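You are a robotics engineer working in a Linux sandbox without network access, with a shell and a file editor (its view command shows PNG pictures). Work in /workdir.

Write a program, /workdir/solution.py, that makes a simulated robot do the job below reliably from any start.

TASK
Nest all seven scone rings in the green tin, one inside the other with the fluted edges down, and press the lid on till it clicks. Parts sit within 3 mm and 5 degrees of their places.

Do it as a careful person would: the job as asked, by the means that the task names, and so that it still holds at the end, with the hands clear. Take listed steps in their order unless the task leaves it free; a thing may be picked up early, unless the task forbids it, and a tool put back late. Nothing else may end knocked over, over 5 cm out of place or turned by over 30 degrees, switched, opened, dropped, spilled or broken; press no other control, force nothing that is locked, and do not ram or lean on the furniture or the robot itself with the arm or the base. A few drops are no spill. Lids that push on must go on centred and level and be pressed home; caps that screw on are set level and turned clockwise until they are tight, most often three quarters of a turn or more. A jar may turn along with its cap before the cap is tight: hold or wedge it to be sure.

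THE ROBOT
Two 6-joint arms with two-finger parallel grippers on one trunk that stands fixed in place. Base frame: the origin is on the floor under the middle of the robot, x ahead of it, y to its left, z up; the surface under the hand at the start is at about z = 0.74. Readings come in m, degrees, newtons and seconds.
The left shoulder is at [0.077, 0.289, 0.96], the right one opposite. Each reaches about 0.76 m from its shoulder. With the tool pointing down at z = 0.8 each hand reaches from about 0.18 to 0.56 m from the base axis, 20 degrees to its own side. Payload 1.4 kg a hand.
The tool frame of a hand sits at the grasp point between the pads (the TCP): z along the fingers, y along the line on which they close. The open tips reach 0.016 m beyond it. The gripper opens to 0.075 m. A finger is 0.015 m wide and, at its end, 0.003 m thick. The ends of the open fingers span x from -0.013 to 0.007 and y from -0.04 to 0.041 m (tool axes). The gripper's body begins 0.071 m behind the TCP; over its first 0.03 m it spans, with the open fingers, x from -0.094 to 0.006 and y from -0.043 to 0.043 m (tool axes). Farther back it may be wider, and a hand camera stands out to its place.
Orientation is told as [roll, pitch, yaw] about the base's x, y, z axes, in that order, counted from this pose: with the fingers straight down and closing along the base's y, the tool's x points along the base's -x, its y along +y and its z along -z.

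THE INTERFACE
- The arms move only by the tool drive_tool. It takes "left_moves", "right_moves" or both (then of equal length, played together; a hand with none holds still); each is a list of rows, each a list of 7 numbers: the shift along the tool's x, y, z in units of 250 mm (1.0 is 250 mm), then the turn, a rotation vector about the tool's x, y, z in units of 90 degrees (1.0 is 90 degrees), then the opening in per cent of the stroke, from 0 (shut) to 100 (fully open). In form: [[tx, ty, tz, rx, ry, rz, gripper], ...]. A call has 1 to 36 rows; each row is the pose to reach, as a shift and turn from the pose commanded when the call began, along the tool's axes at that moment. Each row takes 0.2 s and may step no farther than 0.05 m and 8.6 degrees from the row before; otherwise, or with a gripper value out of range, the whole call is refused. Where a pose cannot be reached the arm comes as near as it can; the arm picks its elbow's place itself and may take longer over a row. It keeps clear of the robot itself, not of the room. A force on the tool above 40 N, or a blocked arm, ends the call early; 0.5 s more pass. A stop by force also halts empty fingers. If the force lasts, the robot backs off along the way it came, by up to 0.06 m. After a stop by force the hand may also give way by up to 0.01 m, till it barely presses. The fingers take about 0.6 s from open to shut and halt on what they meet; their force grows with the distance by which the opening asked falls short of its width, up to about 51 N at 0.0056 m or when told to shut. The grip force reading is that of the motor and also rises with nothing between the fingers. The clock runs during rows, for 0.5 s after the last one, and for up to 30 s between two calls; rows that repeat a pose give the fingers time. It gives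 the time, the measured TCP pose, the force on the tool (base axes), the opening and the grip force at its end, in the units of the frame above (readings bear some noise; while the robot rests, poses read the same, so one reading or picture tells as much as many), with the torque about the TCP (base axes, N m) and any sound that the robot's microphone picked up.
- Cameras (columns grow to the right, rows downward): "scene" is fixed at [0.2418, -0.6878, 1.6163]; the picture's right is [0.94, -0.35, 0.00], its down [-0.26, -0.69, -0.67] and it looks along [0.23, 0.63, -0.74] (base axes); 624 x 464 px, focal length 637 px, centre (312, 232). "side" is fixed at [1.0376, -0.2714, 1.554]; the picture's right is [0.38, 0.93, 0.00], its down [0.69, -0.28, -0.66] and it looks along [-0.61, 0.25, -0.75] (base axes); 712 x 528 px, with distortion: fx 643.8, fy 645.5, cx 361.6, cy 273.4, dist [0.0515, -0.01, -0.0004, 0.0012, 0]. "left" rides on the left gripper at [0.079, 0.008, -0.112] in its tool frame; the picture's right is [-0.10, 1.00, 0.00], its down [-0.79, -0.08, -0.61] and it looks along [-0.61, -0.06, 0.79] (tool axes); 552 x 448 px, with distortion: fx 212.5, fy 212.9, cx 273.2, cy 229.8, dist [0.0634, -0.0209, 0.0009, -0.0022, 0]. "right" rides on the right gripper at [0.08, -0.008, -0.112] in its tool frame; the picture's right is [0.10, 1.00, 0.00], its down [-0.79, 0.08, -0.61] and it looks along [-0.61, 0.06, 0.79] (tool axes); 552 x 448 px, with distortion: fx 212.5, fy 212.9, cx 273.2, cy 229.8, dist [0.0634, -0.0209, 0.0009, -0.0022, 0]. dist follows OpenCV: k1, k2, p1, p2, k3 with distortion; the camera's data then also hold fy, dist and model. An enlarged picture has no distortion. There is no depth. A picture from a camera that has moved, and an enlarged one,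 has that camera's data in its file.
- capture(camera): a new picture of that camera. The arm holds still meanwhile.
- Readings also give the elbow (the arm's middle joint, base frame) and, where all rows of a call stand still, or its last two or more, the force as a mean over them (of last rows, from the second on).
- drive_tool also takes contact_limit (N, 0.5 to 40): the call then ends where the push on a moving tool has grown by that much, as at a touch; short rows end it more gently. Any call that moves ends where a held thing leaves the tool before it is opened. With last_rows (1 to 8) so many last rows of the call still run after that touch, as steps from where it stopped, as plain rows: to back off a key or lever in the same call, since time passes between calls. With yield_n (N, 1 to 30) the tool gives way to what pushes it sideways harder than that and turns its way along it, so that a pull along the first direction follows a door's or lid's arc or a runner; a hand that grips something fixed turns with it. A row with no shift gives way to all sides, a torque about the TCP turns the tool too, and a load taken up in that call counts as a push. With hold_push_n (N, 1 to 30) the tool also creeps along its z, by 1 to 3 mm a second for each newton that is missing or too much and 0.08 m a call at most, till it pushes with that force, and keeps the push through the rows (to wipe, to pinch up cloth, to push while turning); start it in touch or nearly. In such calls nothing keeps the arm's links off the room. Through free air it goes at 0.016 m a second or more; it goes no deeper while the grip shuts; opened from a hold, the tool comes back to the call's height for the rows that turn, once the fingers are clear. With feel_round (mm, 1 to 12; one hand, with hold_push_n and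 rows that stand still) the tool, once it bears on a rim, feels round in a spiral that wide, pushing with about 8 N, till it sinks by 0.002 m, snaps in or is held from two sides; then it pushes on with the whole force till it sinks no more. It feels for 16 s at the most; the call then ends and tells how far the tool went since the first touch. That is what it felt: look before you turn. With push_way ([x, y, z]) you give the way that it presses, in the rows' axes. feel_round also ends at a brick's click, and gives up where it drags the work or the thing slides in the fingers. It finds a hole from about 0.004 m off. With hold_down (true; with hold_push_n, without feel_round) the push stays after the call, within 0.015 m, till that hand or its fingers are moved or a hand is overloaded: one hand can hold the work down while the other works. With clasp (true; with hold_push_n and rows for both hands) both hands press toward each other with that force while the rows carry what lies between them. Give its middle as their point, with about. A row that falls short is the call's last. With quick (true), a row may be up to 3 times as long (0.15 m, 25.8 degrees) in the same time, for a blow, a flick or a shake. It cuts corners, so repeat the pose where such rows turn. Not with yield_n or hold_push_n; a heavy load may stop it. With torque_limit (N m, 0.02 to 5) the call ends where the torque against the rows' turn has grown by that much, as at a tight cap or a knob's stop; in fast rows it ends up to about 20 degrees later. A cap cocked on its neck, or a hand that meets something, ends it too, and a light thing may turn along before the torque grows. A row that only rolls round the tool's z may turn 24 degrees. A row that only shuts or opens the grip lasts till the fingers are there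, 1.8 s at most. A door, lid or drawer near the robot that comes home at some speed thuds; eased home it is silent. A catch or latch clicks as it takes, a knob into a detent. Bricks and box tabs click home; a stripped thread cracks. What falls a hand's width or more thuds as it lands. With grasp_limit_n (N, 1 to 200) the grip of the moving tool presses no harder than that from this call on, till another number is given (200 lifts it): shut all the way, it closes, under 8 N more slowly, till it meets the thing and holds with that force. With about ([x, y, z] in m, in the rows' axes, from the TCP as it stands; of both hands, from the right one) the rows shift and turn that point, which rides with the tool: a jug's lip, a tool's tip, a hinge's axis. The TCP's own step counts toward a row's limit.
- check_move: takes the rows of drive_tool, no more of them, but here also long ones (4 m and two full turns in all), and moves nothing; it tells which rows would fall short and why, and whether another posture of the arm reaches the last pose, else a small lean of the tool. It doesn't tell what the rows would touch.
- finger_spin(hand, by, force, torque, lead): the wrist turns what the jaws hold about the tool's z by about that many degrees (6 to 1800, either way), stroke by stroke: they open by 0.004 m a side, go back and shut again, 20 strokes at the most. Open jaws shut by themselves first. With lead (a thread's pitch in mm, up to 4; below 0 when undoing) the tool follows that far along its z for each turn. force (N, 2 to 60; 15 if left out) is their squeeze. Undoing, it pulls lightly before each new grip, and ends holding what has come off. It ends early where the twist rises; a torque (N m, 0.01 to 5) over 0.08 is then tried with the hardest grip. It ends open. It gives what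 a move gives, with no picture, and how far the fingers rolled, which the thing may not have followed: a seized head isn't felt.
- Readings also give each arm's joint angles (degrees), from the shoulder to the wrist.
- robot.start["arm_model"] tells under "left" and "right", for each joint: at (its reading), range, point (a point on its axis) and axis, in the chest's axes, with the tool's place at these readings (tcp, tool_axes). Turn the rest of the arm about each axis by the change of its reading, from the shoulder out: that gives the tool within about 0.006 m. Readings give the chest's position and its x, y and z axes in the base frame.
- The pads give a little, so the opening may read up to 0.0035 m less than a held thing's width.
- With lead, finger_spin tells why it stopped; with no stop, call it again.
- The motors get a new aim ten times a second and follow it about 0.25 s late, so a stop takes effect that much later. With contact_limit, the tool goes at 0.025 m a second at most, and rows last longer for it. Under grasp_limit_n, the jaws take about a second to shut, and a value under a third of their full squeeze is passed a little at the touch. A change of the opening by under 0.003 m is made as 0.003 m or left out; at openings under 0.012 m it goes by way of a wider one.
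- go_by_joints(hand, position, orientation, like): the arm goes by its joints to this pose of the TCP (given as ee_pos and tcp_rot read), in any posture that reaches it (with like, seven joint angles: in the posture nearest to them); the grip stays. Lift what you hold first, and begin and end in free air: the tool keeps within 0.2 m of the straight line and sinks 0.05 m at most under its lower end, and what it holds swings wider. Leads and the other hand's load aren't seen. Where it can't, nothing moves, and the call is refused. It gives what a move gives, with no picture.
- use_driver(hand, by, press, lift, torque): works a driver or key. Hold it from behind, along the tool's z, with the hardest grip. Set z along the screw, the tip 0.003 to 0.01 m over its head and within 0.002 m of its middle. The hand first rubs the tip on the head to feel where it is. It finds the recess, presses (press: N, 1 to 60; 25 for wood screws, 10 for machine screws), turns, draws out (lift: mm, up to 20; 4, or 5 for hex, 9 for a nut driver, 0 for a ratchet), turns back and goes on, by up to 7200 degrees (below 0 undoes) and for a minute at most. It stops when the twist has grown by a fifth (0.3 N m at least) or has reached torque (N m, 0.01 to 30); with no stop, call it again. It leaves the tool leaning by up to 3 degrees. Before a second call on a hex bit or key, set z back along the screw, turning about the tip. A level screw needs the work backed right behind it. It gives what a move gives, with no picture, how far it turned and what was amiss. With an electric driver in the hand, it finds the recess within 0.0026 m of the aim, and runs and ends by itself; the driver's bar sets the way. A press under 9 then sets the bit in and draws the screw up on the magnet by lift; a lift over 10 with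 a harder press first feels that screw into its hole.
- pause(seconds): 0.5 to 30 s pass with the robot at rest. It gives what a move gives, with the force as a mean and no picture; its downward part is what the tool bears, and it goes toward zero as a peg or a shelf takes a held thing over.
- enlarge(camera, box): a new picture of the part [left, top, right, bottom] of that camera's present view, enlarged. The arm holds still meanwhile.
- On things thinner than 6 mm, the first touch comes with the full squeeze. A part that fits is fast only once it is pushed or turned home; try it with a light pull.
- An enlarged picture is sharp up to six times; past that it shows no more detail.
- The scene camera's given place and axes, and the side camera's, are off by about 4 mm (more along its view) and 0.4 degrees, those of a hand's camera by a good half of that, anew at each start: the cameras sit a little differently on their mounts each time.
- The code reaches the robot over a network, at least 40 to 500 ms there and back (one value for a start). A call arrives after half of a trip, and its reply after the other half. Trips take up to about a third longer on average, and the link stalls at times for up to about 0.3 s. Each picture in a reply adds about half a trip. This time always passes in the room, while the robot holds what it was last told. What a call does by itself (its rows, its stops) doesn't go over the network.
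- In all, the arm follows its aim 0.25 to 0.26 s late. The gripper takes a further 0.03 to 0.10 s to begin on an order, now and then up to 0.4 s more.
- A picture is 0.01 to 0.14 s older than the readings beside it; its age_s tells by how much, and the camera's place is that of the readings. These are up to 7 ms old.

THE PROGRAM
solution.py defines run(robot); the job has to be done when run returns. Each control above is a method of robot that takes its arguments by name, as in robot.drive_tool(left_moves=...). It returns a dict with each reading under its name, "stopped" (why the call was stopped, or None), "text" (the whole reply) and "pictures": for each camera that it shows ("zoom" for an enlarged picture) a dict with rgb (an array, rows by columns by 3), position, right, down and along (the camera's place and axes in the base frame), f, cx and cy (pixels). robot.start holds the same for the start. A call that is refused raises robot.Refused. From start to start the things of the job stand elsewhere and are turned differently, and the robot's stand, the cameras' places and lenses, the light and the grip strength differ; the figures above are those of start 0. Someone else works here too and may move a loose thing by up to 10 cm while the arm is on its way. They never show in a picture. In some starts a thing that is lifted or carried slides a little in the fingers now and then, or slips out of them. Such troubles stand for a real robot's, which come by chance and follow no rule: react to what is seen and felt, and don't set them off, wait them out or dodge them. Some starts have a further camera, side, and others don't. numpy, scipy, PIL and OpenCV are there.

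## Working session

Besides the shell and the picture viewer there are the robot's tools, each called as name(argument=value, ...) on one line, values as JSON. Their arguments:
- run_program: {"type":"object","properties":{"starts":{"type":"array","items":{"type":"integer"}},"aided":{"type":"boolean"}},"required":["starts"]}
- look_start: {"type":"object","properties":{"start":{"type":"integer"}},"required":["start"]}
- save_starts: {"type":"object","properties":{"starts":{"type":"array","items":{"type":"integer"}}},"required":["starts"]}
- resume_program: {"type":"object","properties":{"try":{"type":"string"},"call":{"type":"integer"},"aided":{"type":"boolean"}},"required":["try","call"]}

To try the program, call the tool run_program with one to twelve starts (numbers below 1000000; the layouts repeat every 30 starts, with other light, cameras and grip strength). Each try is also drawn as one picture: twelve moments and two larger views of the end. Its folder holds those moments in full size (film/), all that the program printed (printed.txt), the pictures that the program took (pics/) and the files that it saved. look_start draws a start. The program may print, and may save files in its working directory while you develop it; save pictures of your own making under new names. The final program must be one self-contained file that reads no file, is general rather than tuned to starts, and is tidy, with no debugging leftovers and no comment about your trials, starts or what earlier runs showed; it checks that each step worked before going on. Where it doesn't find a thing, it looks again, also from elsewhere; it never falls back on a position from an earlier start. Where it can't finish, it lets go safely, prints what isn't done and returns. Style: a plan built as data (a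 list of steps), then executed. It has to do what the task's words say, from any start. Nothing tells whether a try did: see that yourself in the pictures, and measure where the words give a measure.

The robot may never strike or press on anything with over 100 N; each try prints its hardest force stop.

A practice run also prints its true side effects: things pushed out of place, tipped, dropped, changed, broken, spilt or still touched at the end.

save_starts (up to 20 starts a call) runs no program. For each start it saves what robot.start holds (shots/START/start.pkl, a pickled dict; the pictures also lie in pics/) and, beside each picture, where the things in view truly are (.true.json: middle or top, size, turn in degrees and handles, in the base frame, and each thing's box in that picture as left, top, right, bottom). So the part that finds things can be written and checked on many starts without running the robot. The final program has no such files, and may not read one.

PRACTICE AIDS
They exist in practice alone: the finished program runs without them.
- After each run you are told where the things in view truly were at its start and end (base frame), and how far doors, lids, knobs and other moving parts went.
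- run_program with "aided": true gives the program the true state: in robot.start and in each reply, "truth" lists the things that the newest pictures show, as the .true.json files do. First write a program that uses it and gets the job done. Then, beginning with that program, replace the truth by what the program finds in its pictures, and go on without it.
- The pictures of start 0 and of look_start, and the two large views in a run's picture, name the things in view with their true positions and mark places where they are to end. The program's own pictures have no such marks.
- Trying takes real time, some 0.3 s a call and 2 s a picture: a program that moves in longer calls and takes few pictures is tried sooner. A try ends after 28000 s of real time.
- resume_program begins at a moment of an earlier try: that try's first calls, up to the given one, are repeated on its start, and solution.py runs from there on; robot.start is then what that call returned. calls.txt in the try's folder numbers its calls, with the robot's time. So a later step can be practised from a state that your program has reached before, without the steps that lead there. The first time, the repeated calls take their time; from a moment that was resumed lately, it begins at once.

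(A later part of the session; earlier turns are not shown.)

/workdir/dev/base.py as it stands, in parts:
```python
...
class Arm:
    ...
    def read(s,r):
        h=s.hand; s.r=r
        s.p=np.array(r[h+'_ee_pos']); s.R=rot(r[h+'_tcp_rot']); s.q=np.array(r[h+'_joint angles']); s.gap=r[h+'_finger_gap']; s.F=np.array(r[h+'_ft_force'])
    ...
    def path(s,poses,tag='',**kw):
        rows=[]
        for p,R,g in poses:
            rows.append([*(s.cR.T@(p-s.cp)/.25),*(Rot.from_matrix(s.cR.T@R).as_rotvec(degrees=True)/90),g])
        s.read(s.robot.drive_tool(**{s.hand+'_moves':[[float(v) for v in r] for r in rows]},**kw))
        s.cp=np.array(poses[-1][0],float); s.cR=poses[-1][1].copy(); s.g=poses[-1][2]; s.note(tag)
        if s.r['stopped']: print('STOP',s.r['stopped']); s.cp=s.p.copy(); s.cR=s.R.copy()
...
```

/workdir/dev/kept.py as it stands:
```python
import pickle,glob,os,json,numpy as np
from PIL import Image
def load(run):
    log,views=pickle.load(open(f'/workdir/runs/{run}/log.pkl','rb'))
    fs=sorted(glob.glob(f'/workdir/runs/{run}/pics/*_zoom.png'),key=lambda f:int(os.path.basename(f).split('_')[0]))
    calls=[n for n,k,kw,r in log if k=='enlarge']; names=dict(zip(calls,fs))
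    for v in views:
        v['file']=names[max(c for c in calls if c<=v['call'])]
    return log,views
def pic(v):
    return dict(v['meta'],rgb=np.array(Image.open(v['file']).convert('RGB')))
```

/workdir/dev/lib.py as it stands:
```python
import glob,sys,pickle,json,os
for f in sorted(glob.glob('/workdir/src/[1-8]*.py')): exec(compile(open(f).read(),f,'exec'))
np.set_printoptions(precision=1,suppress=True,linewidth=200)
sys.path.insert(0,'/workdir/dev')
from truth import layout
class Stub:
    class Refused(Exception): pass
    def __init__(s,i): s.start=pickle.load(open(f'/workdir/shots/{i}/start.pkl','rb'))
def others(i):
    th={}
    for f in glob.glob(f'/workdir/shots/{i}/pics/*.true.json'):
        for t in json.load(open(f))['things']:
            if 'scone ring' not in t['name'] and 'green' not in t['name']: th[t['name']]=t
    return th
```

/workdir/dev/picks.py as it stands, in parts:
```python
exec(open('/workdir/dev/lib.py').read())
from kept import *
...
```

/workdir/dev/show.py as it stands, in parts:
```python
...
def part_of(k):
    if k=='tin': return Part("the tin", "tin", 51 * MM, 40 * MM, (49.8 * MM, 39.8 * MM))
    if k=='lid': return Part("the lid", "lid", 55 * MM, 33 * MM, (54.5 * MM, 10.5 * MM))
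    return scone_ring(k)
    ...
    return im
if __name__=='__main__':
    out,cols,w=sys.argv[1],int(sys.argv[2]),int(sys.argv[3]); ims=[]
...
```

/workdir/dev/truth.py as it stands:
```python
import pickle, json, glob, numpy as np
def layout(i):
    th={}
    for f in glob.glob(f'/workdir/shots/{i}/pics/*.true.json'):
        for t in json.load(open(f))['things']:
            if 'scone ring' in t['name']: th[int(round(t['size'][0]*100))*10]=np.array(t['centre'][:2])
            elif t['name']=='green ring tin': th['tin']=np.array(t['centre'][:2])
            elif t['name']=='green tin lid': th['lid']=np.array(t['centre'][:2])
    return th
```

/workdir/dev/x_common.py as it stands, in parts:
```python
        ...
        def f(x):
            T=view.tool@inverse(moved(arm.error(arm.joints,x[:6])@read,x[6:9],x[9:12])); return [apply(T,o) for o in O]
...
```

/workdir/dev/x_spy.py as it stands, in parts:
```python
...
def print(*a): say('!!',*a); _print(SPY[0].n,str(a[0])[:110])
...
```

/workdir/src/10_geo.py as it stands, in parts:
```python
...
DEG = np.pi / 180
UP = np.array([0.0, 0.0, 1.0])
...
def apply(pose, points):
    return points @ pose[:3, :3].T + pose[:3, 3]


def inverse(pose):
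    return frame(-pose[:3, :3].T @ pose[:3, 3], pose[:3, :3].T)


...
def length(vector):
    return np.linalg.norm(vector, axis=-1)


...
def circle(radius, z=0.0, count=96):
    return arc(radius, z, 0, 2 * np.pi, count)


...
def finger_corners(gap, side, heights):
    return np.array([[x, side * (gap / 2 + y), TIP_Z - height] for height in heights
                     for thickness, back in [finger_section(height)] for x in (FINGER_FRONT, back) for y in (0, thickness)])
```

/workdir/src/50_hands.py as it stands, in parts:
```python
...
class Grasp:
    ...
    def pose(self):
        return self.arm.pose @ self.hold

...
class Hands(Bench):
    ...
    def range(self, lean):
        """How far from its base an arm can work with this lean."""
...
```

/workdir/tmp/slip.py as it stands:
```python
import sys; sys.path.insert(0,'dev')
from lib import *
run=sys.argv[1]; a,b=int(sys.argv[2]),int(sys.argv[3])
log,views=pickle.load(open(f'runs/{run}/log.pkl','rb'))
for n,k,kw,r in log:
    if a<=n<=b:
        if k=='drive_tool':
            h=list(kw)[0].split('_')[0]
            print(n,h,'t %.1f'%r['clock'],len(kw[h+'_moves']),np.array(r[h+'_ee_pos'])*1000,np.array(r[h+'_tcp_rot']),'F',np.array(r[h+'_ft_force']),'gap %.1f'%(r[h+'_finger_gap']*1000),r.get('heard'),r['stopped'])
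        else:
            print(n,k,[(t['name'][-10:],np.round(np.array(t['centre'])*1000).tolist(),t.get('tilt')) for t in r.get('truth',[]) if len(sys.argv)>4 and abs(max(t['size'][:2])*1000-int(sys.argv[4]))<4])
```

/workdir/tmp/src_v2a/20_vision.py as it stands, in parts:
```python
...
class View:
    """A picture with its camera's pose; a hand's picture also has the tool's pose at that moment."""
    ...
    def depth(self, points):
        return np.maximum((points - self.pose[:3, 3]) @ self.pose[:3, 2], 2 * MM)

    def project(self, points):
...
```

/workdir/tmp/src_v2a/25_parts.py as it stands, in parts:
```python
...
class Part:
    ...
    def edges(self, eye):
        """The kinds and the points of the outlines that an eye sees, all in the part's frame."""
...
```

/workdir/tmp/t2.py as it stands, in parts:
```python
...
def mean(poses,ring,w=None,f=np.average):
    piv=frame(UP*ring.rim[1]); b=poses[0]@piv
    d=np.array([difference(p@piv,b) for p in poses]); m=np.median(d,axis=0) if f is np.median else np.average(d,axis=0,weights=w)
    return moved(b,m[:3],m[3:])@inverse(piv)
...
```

```bash
cd /workdir && python - <<'E'
exec(open('dev/lib.py').read())
log,_=pickle.load(open('runs/026_start72/log.pkl','rb'))
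print([(n,(np.array(t['centre'][:2])*1000).round().tolist()) for n,k,kw,r in log if 60<n<112 for t in r.get('truth',[]) if t['name']=='green ring tin'])
for i in range(30):
    L=layout(i); o=[]
    for k,v in L.items():
        c=np.array(v['centre'] if isinstance(v,dict) else v)[:2]; r=min(length(c-[.06,s*.3]) for s in(1,-1))
        if r>.61: o.append((k,round(float(r),3)))
    if o: print(i,o,end='; ')
E
ls runs/026_start72/film; awk '$1>=700&&$1<=800' runs/026_start68/trace.txt | grep "nudged\|NUDGED\|seated\|!!" | awk '{s=$1" "$2" "$3; n=index($0,"40:"); print s, substr($0,n)}' | sed 's/  */ /g' | paste -sd'|' | cut -c1-2600
```

```text
[(61, [432.0, 346.0]), (62, [432.0, 346.0]), (63, [432.0, 346.0]), (64, [432.0, 346.0]), (65, [432.0, 346.0]), (66, [432.0, 346.0]), (67, [432.0, 346.0]), (68, [432.0, 346.0]), (69, [432.0, 346.0]), (70, [432.0, 346.0]), (71, [432.0, 346.0]), (72, [432.0, 346.0]), (73, [432.0, 346.0]), (74, [432.0, 346.0]), (75, [432.0, 346.0]), (76, [432.0, 346.0]), (77, [432.0, 346.0]), (78, [432.0, 346.0]), (79, [432.0, 346.0]), (80, [432.0, 346.0]), (81, [432.0, 346.0]), (82, [432.0, 346.0]), (83, [432.0, 346.0]), (84, [432.0, 346.0]), (85, [432.0, 346.0]), (86, [432.0, 346.0]), (87, [432.0, 346.0]), (88, [432.0, 346.0]), (89, [432.0, 346.0]), (90, [432.0, 346.0]), (91, [432.0, 346.0]), (92, [432.0, 346.0]), (93, [432.0, 346.0]), (94, [432.0, 346.0]), (95, [432.0, 346.0]), (96, [432.0, 346.0]), (97, [432.0, 346.0]), (98, [432.0, 346.0]), (99, [432.0, 346.0]), (100, [432.0, 346.0]), (101, [432.0, 346.0]), (102, [432.0, 346.0]), (103, [432.0, 346.0]), (104, [432.0, 346.0]), (105, [427.0, 364.0]), (106, [427.0, 364.0]), (107, [427.0, 364.0]), (108, [427.0, 364.0]), (109, [427.0, 364.0]), (110, [427.0, 364.0]), (111, [427.0, 364.0])]
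1 [(30, 0.645)]; 4 [('tin', 0.679)]; 5 [(70, 0.615)]; 6 [(90, 0.633)]; 7 [(80, 0.625)]; 8 [(90, 0.717)]; 12 [(90, 0.622)]; 16 [(80, 0.642)]; 20 [(30, 0.611)]; 21 [(70, 0.656), (90, 0.663)]; 24 [(40, 0.619), (50, 0.647)]; 25 [(40, 0.612)]; 27 [(30, 0.623)]; 00_0s.png
01_41s.png
02_61s.png
03_85s.png
04_114s.png
05_136s.png
06_172s.png
07_205s.png
08_260s.png
09_325s.png
10_385s.png
11_468s.png
718 seated 30 40:[-1. -1.6]/[-1. -2.] 30:[-1.2 -1.7]/[-2. -2.]|721 nudged 30 40:[-0.9 -1.6]/[-1. -2.] 30:[-1.2 -1.7]/[-2. -2.]|723 nudged 30 40:[-1. -1.6]/[-1. -2.] 30:[-1.2 -1.7]/[-2. -2.]|725 nudged 30 40:[-1.1 -1.6]/[-1. -2.] 30:[-1.3 -1.7]/[-2. -2.]|727 nudged 30 40:[-1.1 -1.6]/[-1. -2.] 30:[-1.3 -1.7]/[-2. -2.]|729 nudged 30 40:[-1.2 -1.7]/[-1. -2.] 30:[-1.5 -1.8]/[-2. -2.]|731 nudged 30 40:[-1.2 -1.6]/[-1. -2.] 30:[-1.5 -1.9]/[-2. -2.]|733 nudged 30 40:[-1.2 -1.6]/[-1. -2.] 30:[-1.5 -1.7]/[-2. -2.]|735 nudged 30 40:[-1.2 -1.7]/[-1. -2.] 30:[-1.4 -1.9]/[-2. -2.]|737 nudged 30 40:[-1.2 -1.7]/[-1. -2.] 30:[-1.4 -1.9]/[-2. -2.]|739 nudged 30 40:[-1.2 -1.7]/[-1. -2.] 30:[-1.5 -1.9]/[-2. -2.]|741 nudged 30 40:[-1.2 -1.7]/[-1. -2.] 30:[-1.5 -1.8]/[-2. -2.]|743 nudged 30 40:[-1.2 -1.7]/[-1. -2.] 30:[-0.1 -1.4]/[-1. -1.]|745 nudged 30 40:[-1.2 -1.7]/[-1. -2.] 30:[-0.2 -1.1]/[-1. -1.]|747 nudged 30 40:[-1.2 -1.8]/[-1. -2.] 30:[ 0.4 -0.8]/[ 0. -1.]|750 nudged 30 40:[-1. -1.6]/[-1. -2.] 30:[-2.6 -1.1]/[-3. -2.]|750 NUDGED 30 750 NUDGED 30 [-2.6 -1.1] [-3. -2.]|753 nudged 30 40:[-0.9 -1.6]/[-1. -2.] 30:[-2.6 -1.1]/[-3. -2.]|755 nudged 30 40:[-1. -1.6]/[-1. -2.] 30:[-2.6 -1.1]/[-3. -2.]|757 nudged 30 40:[-1.1 -1.6]/[-1. -2.] 30:[-2.7 -1. ]/[-3. -2.]|759 nudged 30 40:[-1.1 -1.6]/[-1. -2.] 30:[-2.7 -1.1]/[-3. -2.]|761 nudged 30 40:[-1.2 -1.7]/[-1. -2.] 30:[-2.7 -1.2]/[-3. -2.]|763 nudged 30 40:[-1.2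 -1.6]/[-1. -2.] 30:[-2.7 -1.1]/[-3. -2.]|765 nudged 30 40:[-1.1 -1.7]/[-1. -2.] 30:[-2.7 -1.1]/[-3. -2.]|767 nudged 30 40:[-1.3 -1.7]/[-1. -2.] 30:[-3. -1.3]/[-3. -2.]|769 nudged 30 40:[-1.3 -1.7]/[-1. -2.] 30:[-3. -1.2]/[-3. -2.]|771 nudged 30 40:[-1.3 -1.7]/[-1. -2.] 30:[-3. -1.3]/[-3. -2.]|773 nudged 30 40:[-1.2 -1.7]/[-1. -2.] 30:[-2.9 -1.2]/[-3. -2.]|775 nudged 30 40:[-1.2 -1.7]/[-1. -2.] 30:[-2.9 -1.2]/[-3. -2.]|777 nudged 30 40:[-1.2 -1.6]/[-1. -2.] 30:[-2.6 -1.2]/[-3. -2.]|779 nudged 30 40:[-1.1 -1.6]/[-1. -2.] 30:[-1.7 -0.8]/[-2. -2.]|781 nudged 30 40:[-1.1 -1.7]/[-1. -2.] 30:[-1.5 -0.9]/[-2. -2.]|783 nudged 30 40:[-1.1 -1.7]/[-1. -2.] 30:[ 0. -0.6]/[ 0. -1.]|786 nudged 30 40:[-1.1 -1.6]/[-1. -2.] 30:[-3.4 -1.6]/[-4. -2.]|786 NUDGED 30 786 NUDGED 30 [-3.4 -1.6] [-4. -2.]|786 !! Could 786 !! Could not centre the 30 mm ring: the 30 mm ring stays 3.7 mm off the middle.|789 nudged 30 40:[-0.9 -1.6]/[-1. -2.] 30:[-3.4 -1.6]/[-4. -2.]|791 nudged 30 40:[-1. -1.6]/[-1. -2.] 30:[-3.3 -1.5]/[-4. -2.]|793 nudged 30 40:[-1.2 -1.6]/[-1. -2.] 30:[-3.4 -1.5]/[-4. -2.]|795 nudged 30 40:[-1.2 -1.6]/[-1. -2.] 30:[-3.4 -1.5]/[-4. -2.]|797 nudged 30 40:[-1.3 -1.6]/[-1. -2.] 30:[-
```

```bash
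cd /workdir && awk '$1>=104&&$1<=112' runs/026_start72/trace.txt | grep "tin sup" | cut -c1-130; python tmp/slip.py 026_start72 105 105;  python - <<'E'
import pickle,numpy as np
np.set_printoptions(precision=1,suppress=True,linewidth=200)
for s in pickle.load(open('runs/026_start68/steers.pkl','rb')):
    if 720<s['call']<751: print(s['call'],s['who'],'dq',np.degrees(s['dq']),'e',np.degrees(s['e']),'want',s['want'],'miss',s['miss'])
E
grep -h "^... seated .* True" runs/026*/trace.txt | python -c "
import sys,re,numpy as np
R=[]
for l in sys.stdin:
    k=l.split()[2]; m=re.search(k+r':\[([^\]]*)\]',l); R.append((int(k),np.hypot(*map(float,m.group(1).split()))))
R=np.array(R)
for k in range(90,20,-10): print(k,np.sort(R[R[:,0]==k,1]).round(1))
"; grep -h NUDGED runs/026*/trace.txt | paste -sd'|'
```

```text
107   sight view_tin tin sup 0.49 d [-1.4 15.5  2.2] z 2.2 tilt [ 0.8 -0.7] vs true [ 3.9 -1.8]
107   tin sup 0.49 z 2.3 mid [ -6.  -16.3  60.3] err [ 0.3 -0.9 -1.7] tilt [1.2 0.4] 2 F [-1.6  0.   1.2]
108   sight view_tin tin sup 0.45 d [-0.6  5.5  2. ] z 2.0 tilt [0.2 0. ] vs true [3.2 3.8]
110   tin sup 0.50 z 2.0 mid [-1.1  0.5 51.9] err [-0.6 -0.4  0.9] tilt [0.3 0. ] 1 F [-1.7  0.2 -1. ]
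105 left t 153.6 10 [413.9 389.5 837.2] [ 1.1 -8.1  5.1] F [-1.6  0.   1.2] gap 1.3 None None
722 close_in dq [ 0.6  0.6  4.8 -5.1  0.2 -0.1] e [-0.1  0.4  0.  -0.2  0.1  0. ] want [ -6.2  -2.3 -23.8] miss [-0.6 -1.5 -0.1]
724 close_in dq [-0.2  1.3  0.4 -1.7 -0.1  0.1] e [-0.1  0.5  0.1 -0.4 -0.2 -0.1] want [  1.3   1.2 -12.1] miss [-0.5  0.2  0.8]
726 close_in dq [-0.3 -0.1  0.1 -0.2  0.   0.1] e [-0.1  0.   0.4 -0.5  0.1 -0. ] want [ 0.6  1.5 -0.8] miss [0.4 0.5 1.2]
728 close_in dq [ 0.2  1.4  0.9 -2.1  0.   0. ] e [-0.2  0.5  0.3 -0.5 -0.2 -0.1] want [ -0.5  -0.2 -15. ] miss [-0.  -1.2  1.3]
730 nudge dq [-0.2  0.   0.2 -0.4  0.  -0.6] e [-0.2 -0.   0.3 -0.6 -0.3 -0.1] want [ 1.6  1.7 -1.1] miss [-1.5  0.1  0. ]
732 nudge dq [-0.2  0.   0.1 -0.5 -0.2  0. ] e [-0.2  0.1 -0.1 -0.1 -0.   0.1] want [ 2.4  1.2 -0. ] miss [-0.1 -0.7  0.3]
734 nudge dq [-0.1  0.5 -0.9  1.   0.3 -0.1] e [-0.2  0.7 -0.8  0.6 -0.  -0.1] want [ 1.   2.  -0.3] miss [-1.5  0.2 -0. ]
736 nudge dq [-0.1 -0.1  0.2 -0.9 -0.2  0.1] e [-0.3  0.  -0.2 -0.  -0.2  0. ] want [2.4 1.1 0. ] miss [-0.  -0.6 -0.2]
738 nudge dq [-0.2  0.5 -0.8  1.1  0.  -0.6] e [-0.4  0.7 -0.8  0.5 -0.4 -0.3] want [1.1 2.1 0.2] miss [-1.9 -1.  -0.5]
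740 nudge dq [-0.1  0.  -0.1 -0.3 -0.2  0. ] e [-0.2  0.  -0.3 -0.1 -0.2 -0. ] want [2.2 1.4 0.5] miss [-0.4 -0.7 -0.5]
742 nudge dq [-0.2  0.   0.1 -0.4  0.1  0. ] e [-0.1  0.1 -0.4  0.1  0.1  0. ] want [1.3 2.  0.5] miss [-0.3  0.  -0.4]
744 nudge dq [ 0.1  0.5 -1.1  1.4  0.5  0. ] e [-0.2  0.5 -0.6  0.2 -0.1  0. ] want [0.9 0.8 0.4] miss [-2.1 -0.3 -0.4]
746 nudge dq [-0.2  0.  -0.1 -0.3 -0.4  0. ] e [-0.2  0.  -0.  -0.2 -0.4 -0. ] want [ 1.9 -0.1  0.4] miss [0.7 0.2 0.4]
748 nudge dq [ 1.4 -1.4  2.8 -1.   0.1  0.8] e [-0.  -0.3 -0.1 -0.2 -0.1  0.2] want [-7.4 -9.8 -0.4] miss [-1.4 -1.2 -0.5]
749 lift dq [ 0.  -2.6 -1.9  4.8  0.   0. ] e [-0.  -0.5 -0.5  0.4  0.  -0. ] want [ 0.  0. 28.] miss [-1.8 -0.2 -2.1]
90 [0.5 0.6 0.6 0.8 0.8 0.9 0.9 1.5 1.6 1.7 1.8]
80 [0.4 0.5 0.6 0.7 0.8 0.8 0.9 1.3 1.5 1.5 1.5]
70 [0.2 0.4 0.5 0.7 0.8 0.9 0.9 1.3 1.4 1.5 2.6]
60 [0.3 0.8 0.9 1.  1.  1.1 1.3 1.6 1.8 1.9 2. ]
50 [0.4 0.7 1.  1.2 1.2 1.4 1.9 2.9 3.3 3.7]
40 [0.6 0.7 0.9 1.4 1.5 1.8 2.  2.2 2.4]
30 [2.  2.1 2.2 2.4 2.5 2.5 2.9 3.4 4. ]
354 NUDGED 60 [-0.5 -0.4] [ 0. -1.]|546 NUDGED 40 [-0.2 -0.3] [ 0. -1.]|622 NUDGED 30 [-1.1 -0.3] [-1. -1.]|158 NUDGED 90 [ 0.2 -1.7] [ 1. -2.]|178 NUDGED 90 [-0.2  0.4] [0. 0.]|443 NUDGED 40 [-0.5  0. ] [ 0. -1.]|510 NUDGED 30 [-1.6  0.6] [-1.  0.]|392 NUDGED 70 [-1.  -0.3] [-1. -1.]|522 NUDGED 50 [-0.3 -0.7] [-1. -1.]|620 NUDGED 40 [-1.1 -1.5] [-1. -2.]|652 NUDGED 40 [-1.1 -1.5] [-1. -2.]|750 NUDGED 30 [-2.6 -1.1] [-3. -2.]|786 NUDGED 30 [-3.4 -1.6] [-4. -2.]|814 NUDGED 30 [-3.1 -0.9] [-4. -1.]|838 NUDGED 30 [-2.9 -0.3] [-3. -1.]|381 NUDGED 50 [ 0.4 -0.3] [0. 0.]|489 NUDGED 30 [-0.6 -0.6] [-1. -1.]|321 NUDGED 60 [-0.4 -0.5] [-1.  0.]|405 NUDGED 50 [ 0.5 -0.4] [0. 0.]|515 NUDGED 30 [-2.5 -0.9] [-3. -1.]|535 NUDGED 30 [-1.1  0. ] [-1.  0.]|453 NUDGED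 30 [-0.7  2.3] [-1.  2.]|473 NUDGED 30 [0.3 1. ] [0. 1.]|490 NUDGED 30 [ 0.3 -0.2] [0. 0.]|458 NUDGED 30 [-2.1 -0.3] [-2. -1.]|480 NUDGED 30 [-1.6  1. ] [-1.  0.]|342 NUDGED 50 [-0.8 -1. ] [ 0. -1.]|409 NUDGED 40 [-0.6 -0.8] [ 0. -1.]|485 NUDGED 30 [-0.3 -1.1] [ 0. -1.]|325 NUDGED 60 [0.3 0.5] [1. 0.]
```

```bash
cd /workdir && python dev/land.py 026 | cut -c1-200 | grep -v "^tart.. [0-9]* [6-9]0"; cat > dev/crop.py <<'E'
"""crop.py out cols run:calls  crops round the tin's middle"""
exec(open('/workdir/dev/lib.py').read())
from kept import *
out,cols=sys.argv[1],int(sys.argv[2]); ims=[]
for a in sys.argv[3:]:
    run,calls=a.split(':'); log,views=load(run)
    for c in calls.split(','):
        v=[v for v in views if v['call']<=int(c) and v['tag']=='tin'][-1]; V=View(pic(v),v['pose'],v['tool']); im=V.picture['rgb'][...,::-1].copy()
        g=apply(v['tool'],finger_corners(0,1,[0,.007])); 
        for x in V.project(g): cv2.circle(im,tuple(x.round().astype(int).tolist()),2,(0,0,255),-1)
        m=V.project(apply(v['found'],np.array([[0,0,.036]])))[0]; h=.034*V.picture['f']/V.depth(v['found'][:3,3])
        im=cv2.warpAffine(im,np.float32([[150/h,0,150-m[0]*150/h],[0,150/h,150-m[1]*150/h]]),(300,300)); cv2.putText(im,run[-2:]+' '+c,(4,14),0,.5,(0,255,255),1); ims.append(im)
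ims+=[ims[0]*0]*(-len(ims)%cols)
cv2.imwrite(out,np.vstack([np.hstack(ims[i:i+cols]) for i in range(0,len(ims),cols)]))
E
python dev/crop.py tmp/a.png 4 026_start68:727,729,735,741,743,747,750
```

```text
026_start107 325 60 mid [-0.9 -0.1 12.8] err [ 0.4  0.3 -0.2] landed [-2.  -0.2] true [-2.2 -0.1] sup 0.72
026_start107 520 40 mid [-1.5 -0.  11.4] err [0.7 0.1 0.4] landed [-2.  -1.3] true [-1.7 -1.4] sup 0.73
026_start107 600 30 mid [ 0.7  0.6 12.5] err [ 2.   1.1 -0.5] landed [-1.9 -1.3] true [-1.7 -1.4] sup 0.74
026_start65 134 90 mid [-0.8  0.2 14.9] err [-0.   0.8 -0.1] landed [-1.6  0.8] true [-2.2 -0.6] sup 0.67
026_start65 489 30 mid [-0.2 -0.2 10.4] err [ 1.3  1.2 -0.6] landed [-2.  -1.4] true [-2.2 -2. ] sup 0.72
026_start68 240 90 mid [-1.3  0.  16. ] err [ 0.7  1.  -1. ] landed [-1.4 -0.6] true [-2. -1.] sup 0.61
026_start68 360 70 mid [-2. -0. 12.] err [1.1 1.  0. ] landed [-2.6 -0.2] true [-3. -1.] sup 0.62
026_start68 441 60 mid [-1.4  0.1 13.4] err [ 1.6  1.1 -0.6] landed [-1.6 -0.1] true [-2. -1.] sup 0.66
026_start68 486 50 mid [-0.9 -0.4 11.8] err [ 1.1  1.6 -0.2] landed [-1.1 -1.5] true [-2. -2.] sup 0.68
026_start68 586 40 mid [-2.1 -1.3 13.7] err [-0.   1.7  1.7] landed [-1.  -1.5] true [-1. -2.] sup 0.70
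026_start68 718 30 mid [-0.9 -1.  12.9] err [ 1.1  1.  -0.1] landed [-1.2 -1.7] true [-2. -2.] sup 0.75
026_start76 361 50 mid [-0.9 -0.  11.9] err [ 1.3  0.3 -0.1] landed [-2.9 -0. ] true [-3.2  0.1] sup 0.68
026_start76 467 30 mid [-0.4 -0.1 12.1] err [0.9 0.5 1.1] landed [-1.9 -0.2] true [-2.2 -0.3] sup 0.71
026_start78 383 50 mid [-0.8 -0.4 10.4] err [ 0.6 -0.  -0.6] landed [-3.  -1.2] true [-2.7 -0.8] sup 0.68
026_start78 491 30 mid [-1.1 -0.6 10.8] err [ 1.6  0.2 -0.2] landed [-3.7 -1.6] true [-4.  -1.3] sup 0.65
026_start80 325 50 mid [-0.5  0.2 10.5] err [ 0.9  0.2 -0.5] landed [-1.3 -0.2] true [-2.1 -0.7] sup 0.65
026_start80 430 30 mid [-0.4  0.5 10.2] err [0.3 1.2 0.2] landed [-2.5 -1.4] true [-2.8 -1.5] sup 0.70
026_start82 387 40 mid [-0.1 -0.5 15.3] err [-0.4  0.5  0.3] landed [-0.8 -1.2] true [-0.4 -2.2] sup 0.62
026_start82 435 30 mid [ 0.3 -0.4 12. ] err [-1.2  1.2  1. ] landed [ 0.7 -3.4] true [ 1.1 -3.9] sup 0.60
026_start83 321 50 mid [-1.1 -0.7 10.8] err [ 0.3  1.  -1.2] landed [-3.2 -2. ] true [-2.7 -2.4] sup 0.70
026_start83 384 40 mid [-1.1  0.2 11.7] err [0.3 1.9 0.7] landed [-1.8 -1.3] true [-1.5 -1.7] sup 0.72
026_start83 462 30 mid [-0.6 -0.8 13.1] err [-0.1  1.2 -0.9] landed [-1.8 -1.6] true [-1.5 -1.7] sup 0.76
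wall 33 landed [-0.42  0.28] [0.86 0.53] shift [-0.08  0.13] [0.53 0.51] err [0.28 0.15] [0.62 0.54] seat est-true [0.15 0.13] [0.42 0.51]
60,50 21 landed [-1.29 -0.5 ] [0.88 0.57] shift [-0.6  -0.46] [0.77 0.43] err [0.38 0.47] [0.61 0.58] seat est-true [-0.02  0.26] [0.5  0.38]
40,30 18 landed [-1.15 -1.12] [1.36 0.8 ] shift [-0.67 -0.9 ] [1.24 0.8 ] err [0.59 0.7 ] [0.72 0.63] seat est-true [0.08 0.13] [0.46 0.38]
```

View /workdir/tmp/a.png

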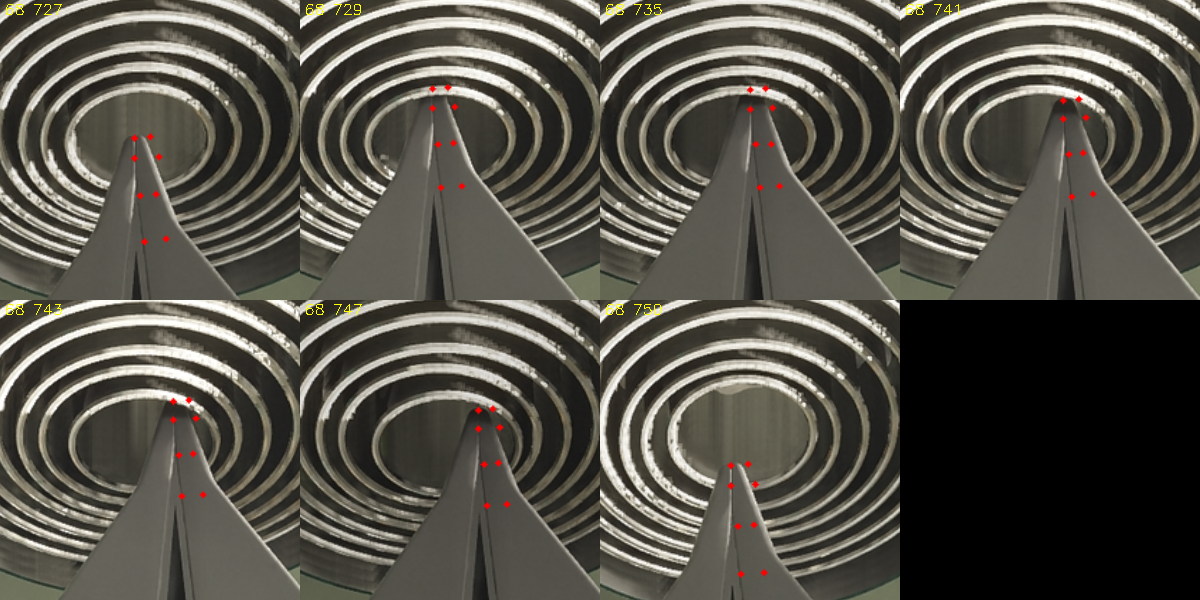

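```bash
cd /workdir && cat > tmp/bias.py <<'E'
import sys; sys.path.insert(0,'dev')
from lib import *
np.set_printoptions(precision=2)
rows=[]
for run in sorted(sum([glob.glob(f'runs/{a}*') for a in sys.argv[1].split(',')],[])):
    log,views=pickle.load(open(f'{run}/log.pkl','rb')); seq=[]
    for v in views:
        if v['tag']=='track': tr=v
        if v['tag']=='tin' and v['who'] in('watch','goals') and 'mid' in v and v['held']!='lid':
            Z=v['Z']; k=v['held']; h=tr['found']; left=(np.linalg.inv(v['tool'])@v['pose'])[1,3]>0
            hub=apply(h,UP*.031)-apply(v['found'],UP*.0398); t=np.array(v['truth'][k]['centre'])-v['truth']['tin']['centre']+UP*(.015-.0198)
            rows.append((k,left,v['mid'][2],*(h[:3,2]@Z[:,:2]/DEG),v['truth'][k].get('tilt') or 0,*(v['found'][:3,2]@Z[:,:2]/DEG),*((hub-t)@Z*1000),*v['err']))
R=np.array(rows)
for left in (1,0):
  for nm,s in(('wall',R[:,0]>60),('60,50',(R[:,0]<=60)&(R[:,0]>40)),('40',R[:,0]==40),('30',R[:,0]==30)):
    for hn,hs in (('high',R[:,2]>36),('low',R[:,2]<20)):
        r=R[s&hs&(R[:,1]==left)]; print('LR'[1-left],nm,hn,len(r),'tilt',r[:,3:5].mean(0),r[:,3:5].std(0),'true %.1f'%r[:,5].mean(),'tin tilt',r[:,6:8].mean(0),'hub err',r[:,8:11].mean(0),r[:,8:11].std(0),'mid err',r[:,11:14].mean(0))
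E
python tmp/bias.py 026,025
```

```text
L wall high 127 tilt [0.09 0.1 ] [0.44 0.26] true 0.8 tin tilt [ 0.01 -0.2 ] hub err [ 0.17  0.1  -0.16] [0.69 0.54 0.56] mid err [ 0.44  0.07 -0.09]
L wall low 96 tilt [ 0.14 -0.1 ] [0.73 0.21] true 0.8 tin tilt [ 0.06 -0.23] hub err [-0.19  0.32  0.03] [0.56 0.38 0.56] mid err [-0.01  0.26  0.01]
L 60,50 high 56 tilt [0.1  0.02] [0.38 0.29] true 0.8 tin tilt [ 0.13 -0.08] hub err [ 0.13  0.06 -0.31] [0.55 0.4  0.52] mid err [ 0.35 -0.01 -0.32]
L 60,50 low 67 tilt [ 0.04 -0.18] [0.41 0.38] true 1.0 tin tilt [0.2  0.05] hub err [-0.4   0.46  0.63] [0.73 0.63 0.76] mid err [-0.17  0.48  0.63]
L 40 high 23 tilt [0.03 0.06] [0.46 0.26] true 0.9 tin tilt [0.06 0.18] hub err [ 0.11  0.23 -0.4 ] [0.53 0.47 0.44] mid err [ 0.38  0.35 -0.33]
L 40 low 31 tilt [ 0.01 -0.21] [0.46 0.27] true 1.1 tin tilt [0.16 0.22] hub err [-0.43  0.44  0.53] [0.89 0.55 0.78] mid err [-0.17  0.68  0.54]
L 30 high 25 tilt [0.15 0.08] [0.46 0.32] true 0.6 tin tilt [0.14 0.05] hub err [ 0.    0.33 -0.35] [0.67 0.34 0.65] mid err [ 0.2   0.45 -0.26]
L 30 low 37 tilt [ 0.06 -0.36] [0.48 0.48] true 1.4 tin tilt [0.13 0.11] hub err [-1.07  0.96  1.42] [1.35 0.85 1.35] mid err [-0.79  1.1   1.52]
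R wall high 81 tilt [ 0.13 -0.15] [0.46 0.27] true 0.8 tin tilt [-0.27  0.02] hub err [ 0.1   0.26 -0.24] [0.68 0.54 0.51] mid err [ 0.06  0.31 -0.2 ]
R wall low 59 tilt [-0.13  0.09] [0.33 0.28] true 0.5 tin tilt [-0.15  0.2 ] hub err [-0.02  0.08 -0.11] [0.49 0.52 0.57] mid err [ 0.08  0.19 -0.07]
R 60,50 high 35 tilt [ 0.11 -0.03] [0.33 0.2 ] true 0.5 tin tilt [0.06 0.09] hub err [ 0.11  0.25 -0.66] [0.59 0.44 0.45] mid err [ 0.22  0.21 -0.63]
R 60,50 low 51 tilt [-0.1  -0.18] [0.37 0.4 ] true 0.6 tin tilt [0.17 0.13] hub err [-0.1   0.29  0.19] [0.58 0.43 0.71] mid err [0.08 0.37 0.19]
R 40 high 18 tilt [0.35 0.02] [0.6  0.25] true 0.6 tin tilt [0.3  0.11] hub err [ 0.26  0.25 -0.68] [0.89 0.32 0.37] mid err [ 0.41  0.22 -0.54]
R 40 low 32 tilt [-0.14 -0.14] [0.66 0.57] true 1.3 tin tilt [0.22 0.15] hub err [-0.07  0.59  0.56] [0.5  0.44 0.51] mid err [0.19 0.68 0.58]
R 30 high 19 tilt [-0.06  0.07] [1.72 0.38] true 0.8 tin tilt [0.18 0.06] hub err [ 0.82  0.36 -1.25] [0.68 0.46 0.77] mid err [ 0.98  0.31 -1.09]
R 30 low 27 tilt [-0.34 -0.22] [0.71 0.67] true 1.4 tin tilt [0.17 0.07] hub err [ 0.69  0.58 -0.23] [0.58 0.48 0.71] mid err [ 0.97  0.68 -0.17]
```

```bash
cd /workdir && cat > tmp/bias2.py <<'E'
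import sys; sys.path.insert(0,'dev')
from lib import *
np.set_printoptions(precision=2)
rows=[]
for run in sorted(sum([glob.glob(f'runs/{a}*') for a in sys.argv[1].split(',')],[])):
    log,views=pickle.load(open(f'{run}/log.pkl','rb')); seq=[]
    for v in views:
        if v['tag']=='track': tr=v
        if v['tag']=='tin' and v['who'] in('watch','goals') and 'mid' in v and v['held']!='lid':
            tin=apply(v['found'],UP*.0398)-v['truth']['tin']['centre']
            seq.append((v['mid'][2],apply(v['hold'],UP*.031),v['tool'],tin,v['Z'],v['held'],v['err']))
        if v['tag']=='tin' and v['who']=='seated' and seq:
            hi=[s for s in seq if 36<s[0]<56]; lo=seq[-1]; Z=lo[4]
            if hi and lo[0]<20:
                hi=hi[-1]; after=apply(v['found'],UP*.0398)-v['truth']['tin']['centre']
                rows.append((lo[5],*(lo[2][:3,:3]@(lo[1]-hi[1])@Z*1000),*((lo[3]-hi[3])@Z*1000),*((after-lo[3])@Z*1000),*hi[6],*lo[6]))
            seq=[]
R=np.array(rows)
for nm,s in(('wall',R[:,0]>60),('60,50',(R[:,0]<=60)&(R[:,0]>40)),('40',R[:,0]==40),('30',R[:,0]==30)):
    r=R[s]; print(nm,len(r),'hold lo-hi',r[:,1:4].mean(0),r[:,1:4].std(0),'tin lo-hi',r[:,4:7].mean(0),r[:,4:7].std(0),'after-lo',r[:,7:10].mean(0),'err hi',r[:,10:13].mean(0),'lo',r[:,13:16].mean(0))
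E
python tmp/bias2.py 026; python - <<'E'
import pickle,glob,numpy as np
np.set_printoptions(precision=2,suppress=True,linewidth=200)
S=[s for f in glob.glob('/workdir/runs/02[56]*/steers.pkl') for s in pickle.load(open(f,'rb')) if s['who'] in('close_in','nudge')]
W=np.array([s['want'] for s in S]); M=np.array([s['miss'] for s in S]); r=np.array([s['r'] for s in S]); dq=np.degrees([s['dq'] for s in S])
for lo,hi in((.2,.35),(.35,.42),(.42,.48),(.48,.7)):
  for nm,c in(('down>9',W[:,2]<-9),('down4-9',(W[:,2]<-4)&(W[:,2]>-9)),('small J2=0',(abs(W[:,2])<4)&(abs(dq[:,1])<.15)),('small J2+',(abs(W[:,2])<4)&(dq[:,1]>.15)),('small J2-',(abs(W[:,2])<4)&(dq[:,1]<-.15))):
    c=c&(r>lo)&(r<hi)&(abs(M).max(1)<6); print(lo,nm,c.sum(),'want',W[c].mean(0),'miss',M[c].mean(0),M[c].std(0))
E
```

```text
wall 33 hold lo-hi [-0.02  0.01  0.08] [0.36 0.31 0.37] tin lo-hi [ 0.19 -0.21  0.1 ] [0.44 0.82 0.48] after-lo [-0.09 -0.01  0.28] err hi [ 0.33  0.16 -0.01] lo [ 0.19  0.11 -0.02]
60,50 21 hold lo-hi [0.01 0.14 0.28] [0.27 0.18 0.31] tin lo-hi [ 0.23  0.25 -0.16] [0.51 1.19 0.27] after-lo [-0.07 -0.12  0.45] err hi [ 0.43  0.14 -0.36] lo [0.29 0.47 0.03]
40 10 hold lo-hi [-0.39  0.15  0.75] [0.6  0.11 0.58] tin lo-hi [ 0.13  0.84 -0.09] [0.58 1.03 0.29] after-lo [-0.11 -0.57  0.38] err hi [ 0.46  0.22 -0.49] lo [0.36 0.57 0.45]
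30 9 hold lo-hi [-0.32  0.21  0.78] [0.65 0.23 0.63] tin lo-hi [0.29 0.43 0.21] [0.49 1.13 0.36] after-lo [-0.08 -0.13  0.25] err hi [ 0.88  0.16 -0.58] lo [0.77 0.81 0.11]
0.2 down>9 177 want [ -0.42   0.12 -16.08] miss [-0.75  0.16 -0.21] [0.76 0.64 1.17]
0.2 down4-9 80 want [ 0.69 -0.19 -6.77] miss [-1.13  0.09 -0.23] [0.79 0.56 1.51]
0.2 small J2=0 206 want [ 1.05 -0.04  0.04] miss [-0.61  0.21 -0.07] [0.96 0.59 0.63]
0.2 small J2+ 45 want [ 2.67 -0.39 -1.02] miss [-1.05  0.24 -0.21] [0.75 0.57 0.73]
0.2 small J2- 22 want [-4.73 -0.95 -0.13] miss [-0.32  0.12  0.08] [0.96 0.67 0.79]
0.35 down>9 164 want [ -0.33  -0.71 -16.23] miss [-0.49  0.24 -0.1 ] [0.68 0.53 0.84]
0.35 down4-9 59 want [ 0.74 -0.08 -6.27] miss [-0.65  0.16 -0.25] [0.78 0.46 0.99]
0.35 small J2=0 133 want [ 0.72 -0.37 -0.17] miss [-0.22  0.27  0.1 ] [0.84 0.5  0.67]
0.35 small J2+ 23 want [ 1.89 -0.1  -0.84] miss [-0.8   0.1  -0.41] [0.9  0.52 0.76]
0.35 small J2- 10 want [-3.89 -0.25 -0.26] miss [-0.34  0.13 -0.76] [0.52 0.39 0.47]
0.42 down>9 376 want [ -0.09  -0.33 -15.17] miss [-0.49  0.09  0.02] [0.91 0.57 1.07]
0.42 down4-9 229 want [ 0.7  -0.08 -6.54] miss [-0.7   0.07 -0.14] [0.86 0.53 1.16]
0.42 small J2=0 356 want [1.17 0.21 0.08] miss [-0.48 -0.01 -0.2 ] [0.95 0.64 0.94]
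0.42 small J2+ 102 want [ 2.04  0.43 -0.  ] miss [-0.77 -0.13 -0.21] [0.78 0.6  0.7 ]
0.42 small J2- 37 want [-6.68 -2.58  0.34] miss [-0.39 -0.11 -1.04] [0.68 0.67 0.79]
0.48 down>9 290 want [  0.59  -0.43 -17.27] miss [-0.31  0.15  0.3 ] [0.92 0.71 1.38]
0.48 down4-9 37 want [-0.24 -0.06 -5.09] miss [0.17 0.06 0.94] [0.8  0.63 1.25]
0.48 small J2=0 79 want [ 0.42 -0.24 -1.8 ] miss [-0.43  0.15  0.02] [0.88 0.62 1.49]
0.48 small J2+ 29 want [ 0.85 -0.02 -1.23] miss [-0.17  0.16  0.39] [0.92 0.54 0.97]
0.48 small J2- 7 want [ 1.1   0.33 -0.9 ] miss [-1.57  0.2  -2.1 ] [1.05 0.56 1.28]
```

```bash
cd /workdir && cat > tmp/ov.py <<'E'
exec(open('/workdir/dev/lib.py').read())
from kept import *
exec(open('dev/show.py').read().split("if __name__")[0].split("from kept import *")[1])
np.set_printoptions(precision=2)
ims=[]
for a in sys.argv[1:]:
    run,c=a.split(':'); c=int(c); log,views=load(run)
    v=[v for v in views if v['call']<c and v['tag']=='tin' and v['who']=='watch'][-1]; t=[v for v in views if v['call']<c and v['tag']=='track'][-1]
    V=View(pic(v),v['pose'],v['tool']); im=cv2.resize(V.picture['rgb'][...,::-1],None,fx=2,fy=2,interpolation=cv2.INTER_CUBIC)
    def dots(P,col):
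        for x in V.project(P): cv2.circle(im,tuple((2*x+.5).round().astype(int).tolist()),1,col,-1)
    p=part_of('tin')
    for kind,pts in p.edges(apply(inverse(v['found']),V.pose[:3,3])): dots(apply(v['found'],pts),(0,0,255))
    r=part_of(t['k']); dots(apply(t['found'],circle(*r.rim,48)),(0,0,255)); dots(apply(t['found'],circle(r.radius,0,48)),(255,0,0))
    for k,(o,s) in v['inside'].items(): dots(apply(v['found'],circle(*part_of(k).rim,60)+UP*.004)+np.r_[o,0],(0,160,255))
    print(run,'hub in tool',apply(v['hold'],r.hub)*1000,'err',v['err'],'tin tilt',v['found'][:3,2]@v['Z'][:,:2]/DEG,'gap',[x for x in views if x['call']<c and x['tag']=='inspect'][-2]['gap'])
    ims.append(im[60:850,150:950])
cv2.imwrite('tmp/a.png',np.hstack(ims))
E
python tmp/ov.py 026_start107:600 026_start82:435
```

```text
026_start107 hub in tool [-3.24  0.3  10.36] err [ 2.02  1.06 -0.49] tin tilt [ 0.53 -0.01] gap 0.0286
026_start82 hub in tool [ 0.21  0.71 10.76] err [-1.18  1.22  1.01] tin tilt [0.05 0.02] gap 0.0281
```

View /workdir/tmp/a.png

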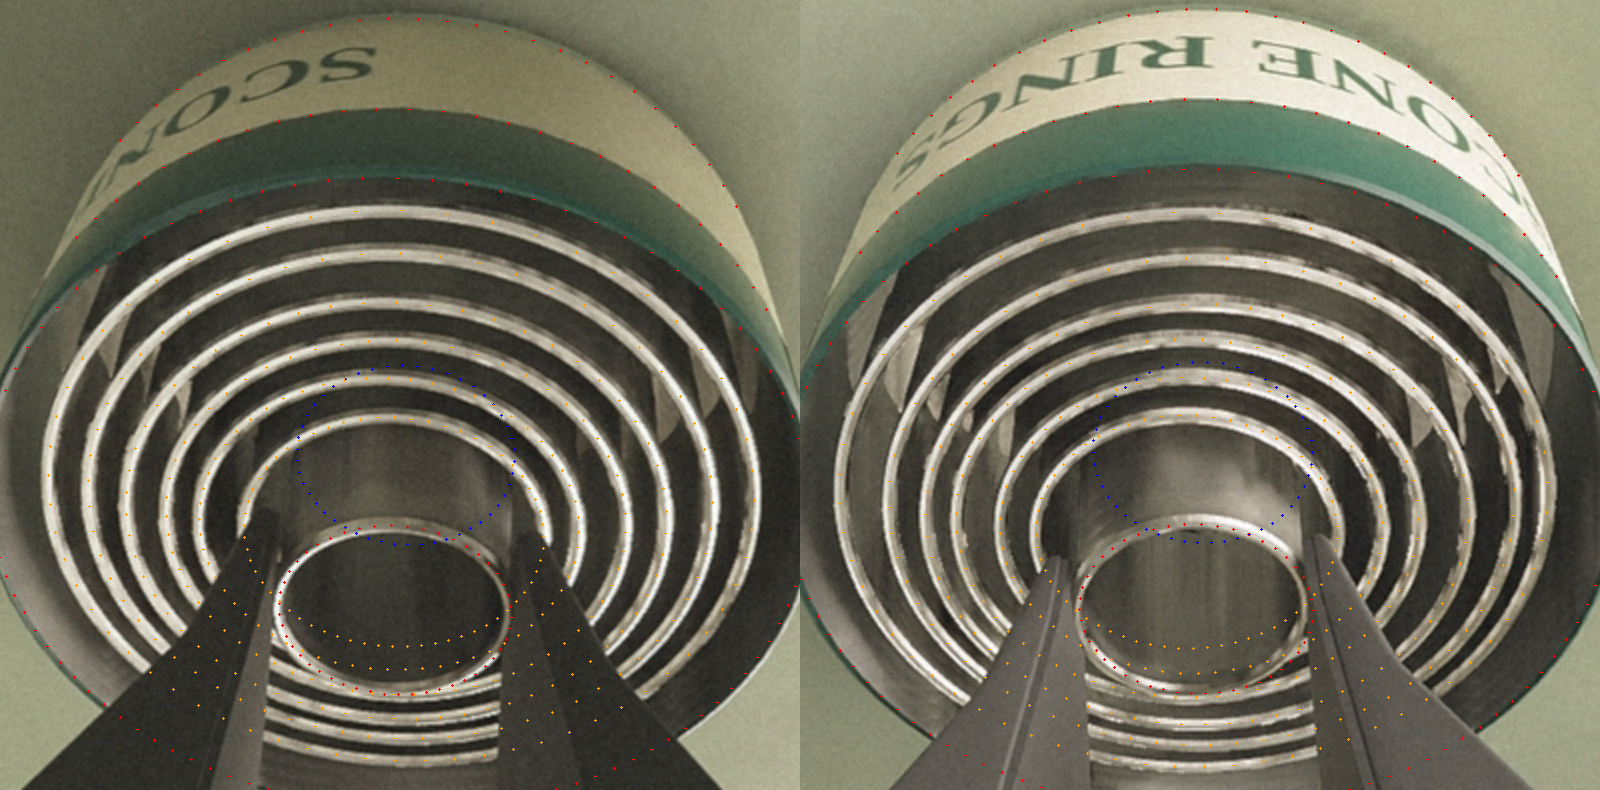

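```bash
cd /workdir && cat > tmp/bias3.py <<'E'
import sys; sys.path.insert(0,'dev')
from lib import *
np.set_printoptions(precision=2)
rows=[]
for run in sorted(sum([glob.glob(f'runs/{a}*') for a in sys.argv[1].split(',')],[])):
    log,views=pickle.load(open(f'{run}/log.pkl','rb')); seq=[]
    for v in views:
        if v['tag']=='tin' and v['who'] in('watch','goals') and 'mid' in v and v['held']!='lid': seq.append(v)
        if v['tag']=='tin' and v['who']=='seated' and seq:
            lo=seq[-1]; k=lo['held']
            if lo['mid'][2]<20 and k in v['inside']:
                land=np.r_[v['inside'][k][0],0]@lo['Z']*1000; m=apply(lo['hold'],UP*.016)*1000; h=apply(lo['hold'],UP*.031)*1000; h0=apply(seq[0]['hold'],UP*.031)*1000
                rows.append((k,h[1],m[1],lo['err'][1],land[1]-lo['mid'][1],h[0]-h0[0],lo['err'][0],land[0]-lo['mid'][0]))
            seq=[]
R=np.array(rows)
for k in (60,50,40,30):
    r=R[R[:,0]==k]; f=lambda a:'%.2f+-%.2f'%(a.mean(),a.std()); print(k,len(r),'hub y',f(r[:,1]),'mid y',f(r[:,2]),'err y',f(r[:,3]),'shift y',f(r[:,4]),'shift y if centred',f(r[:,4]+r[:,2]),'| dx since first',f(r[:,5]),'shift x',f(r[:,7]),'if first',f(r[:,7]-r[:,5]))
E
python tmp/bias3.py 026,024
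```

```text
60 12 hub y 0.23+-0.19 mid y 0.37+-0.22 err y 0.38+-0.66 shift y -0.33+-0.26 shift y if centred 0.04+-0.24 | dx since first 0.05+-0.31 shift x -0.59+-0.44 if first -0.64+-0.47
50 12 hub y 0.22+-0.18 mid y 0.33+-0.23 err y 0.55+-0.45 shift y -0.17+-1.42 shift y if centred 0.17+-1.34 | dx since first -0.10+-0.32 shift x -0.12+-1.27 if first -0.03+-1.19
40 11 hub y 0.31+-0.16 mid y 0.55+-0.21 err y 0.59+-0.64 shift y -0.67+-0.41 shift y if centred -0.12+-0.36 | dx since first 0.00+-1.00 shift x 0.03+-0.82 if first 0.03+-1.49
30 10 hub y 0.33+-0.24 mid y 0.71+-0.49 err y 0.80+-0.49 shift y -1.18+-0.95 shift y if centred -0.48+-0.67 | dx since first 0.49+-0.89 shift x -0.90+-1.61 if first -1.39+-1.17
```

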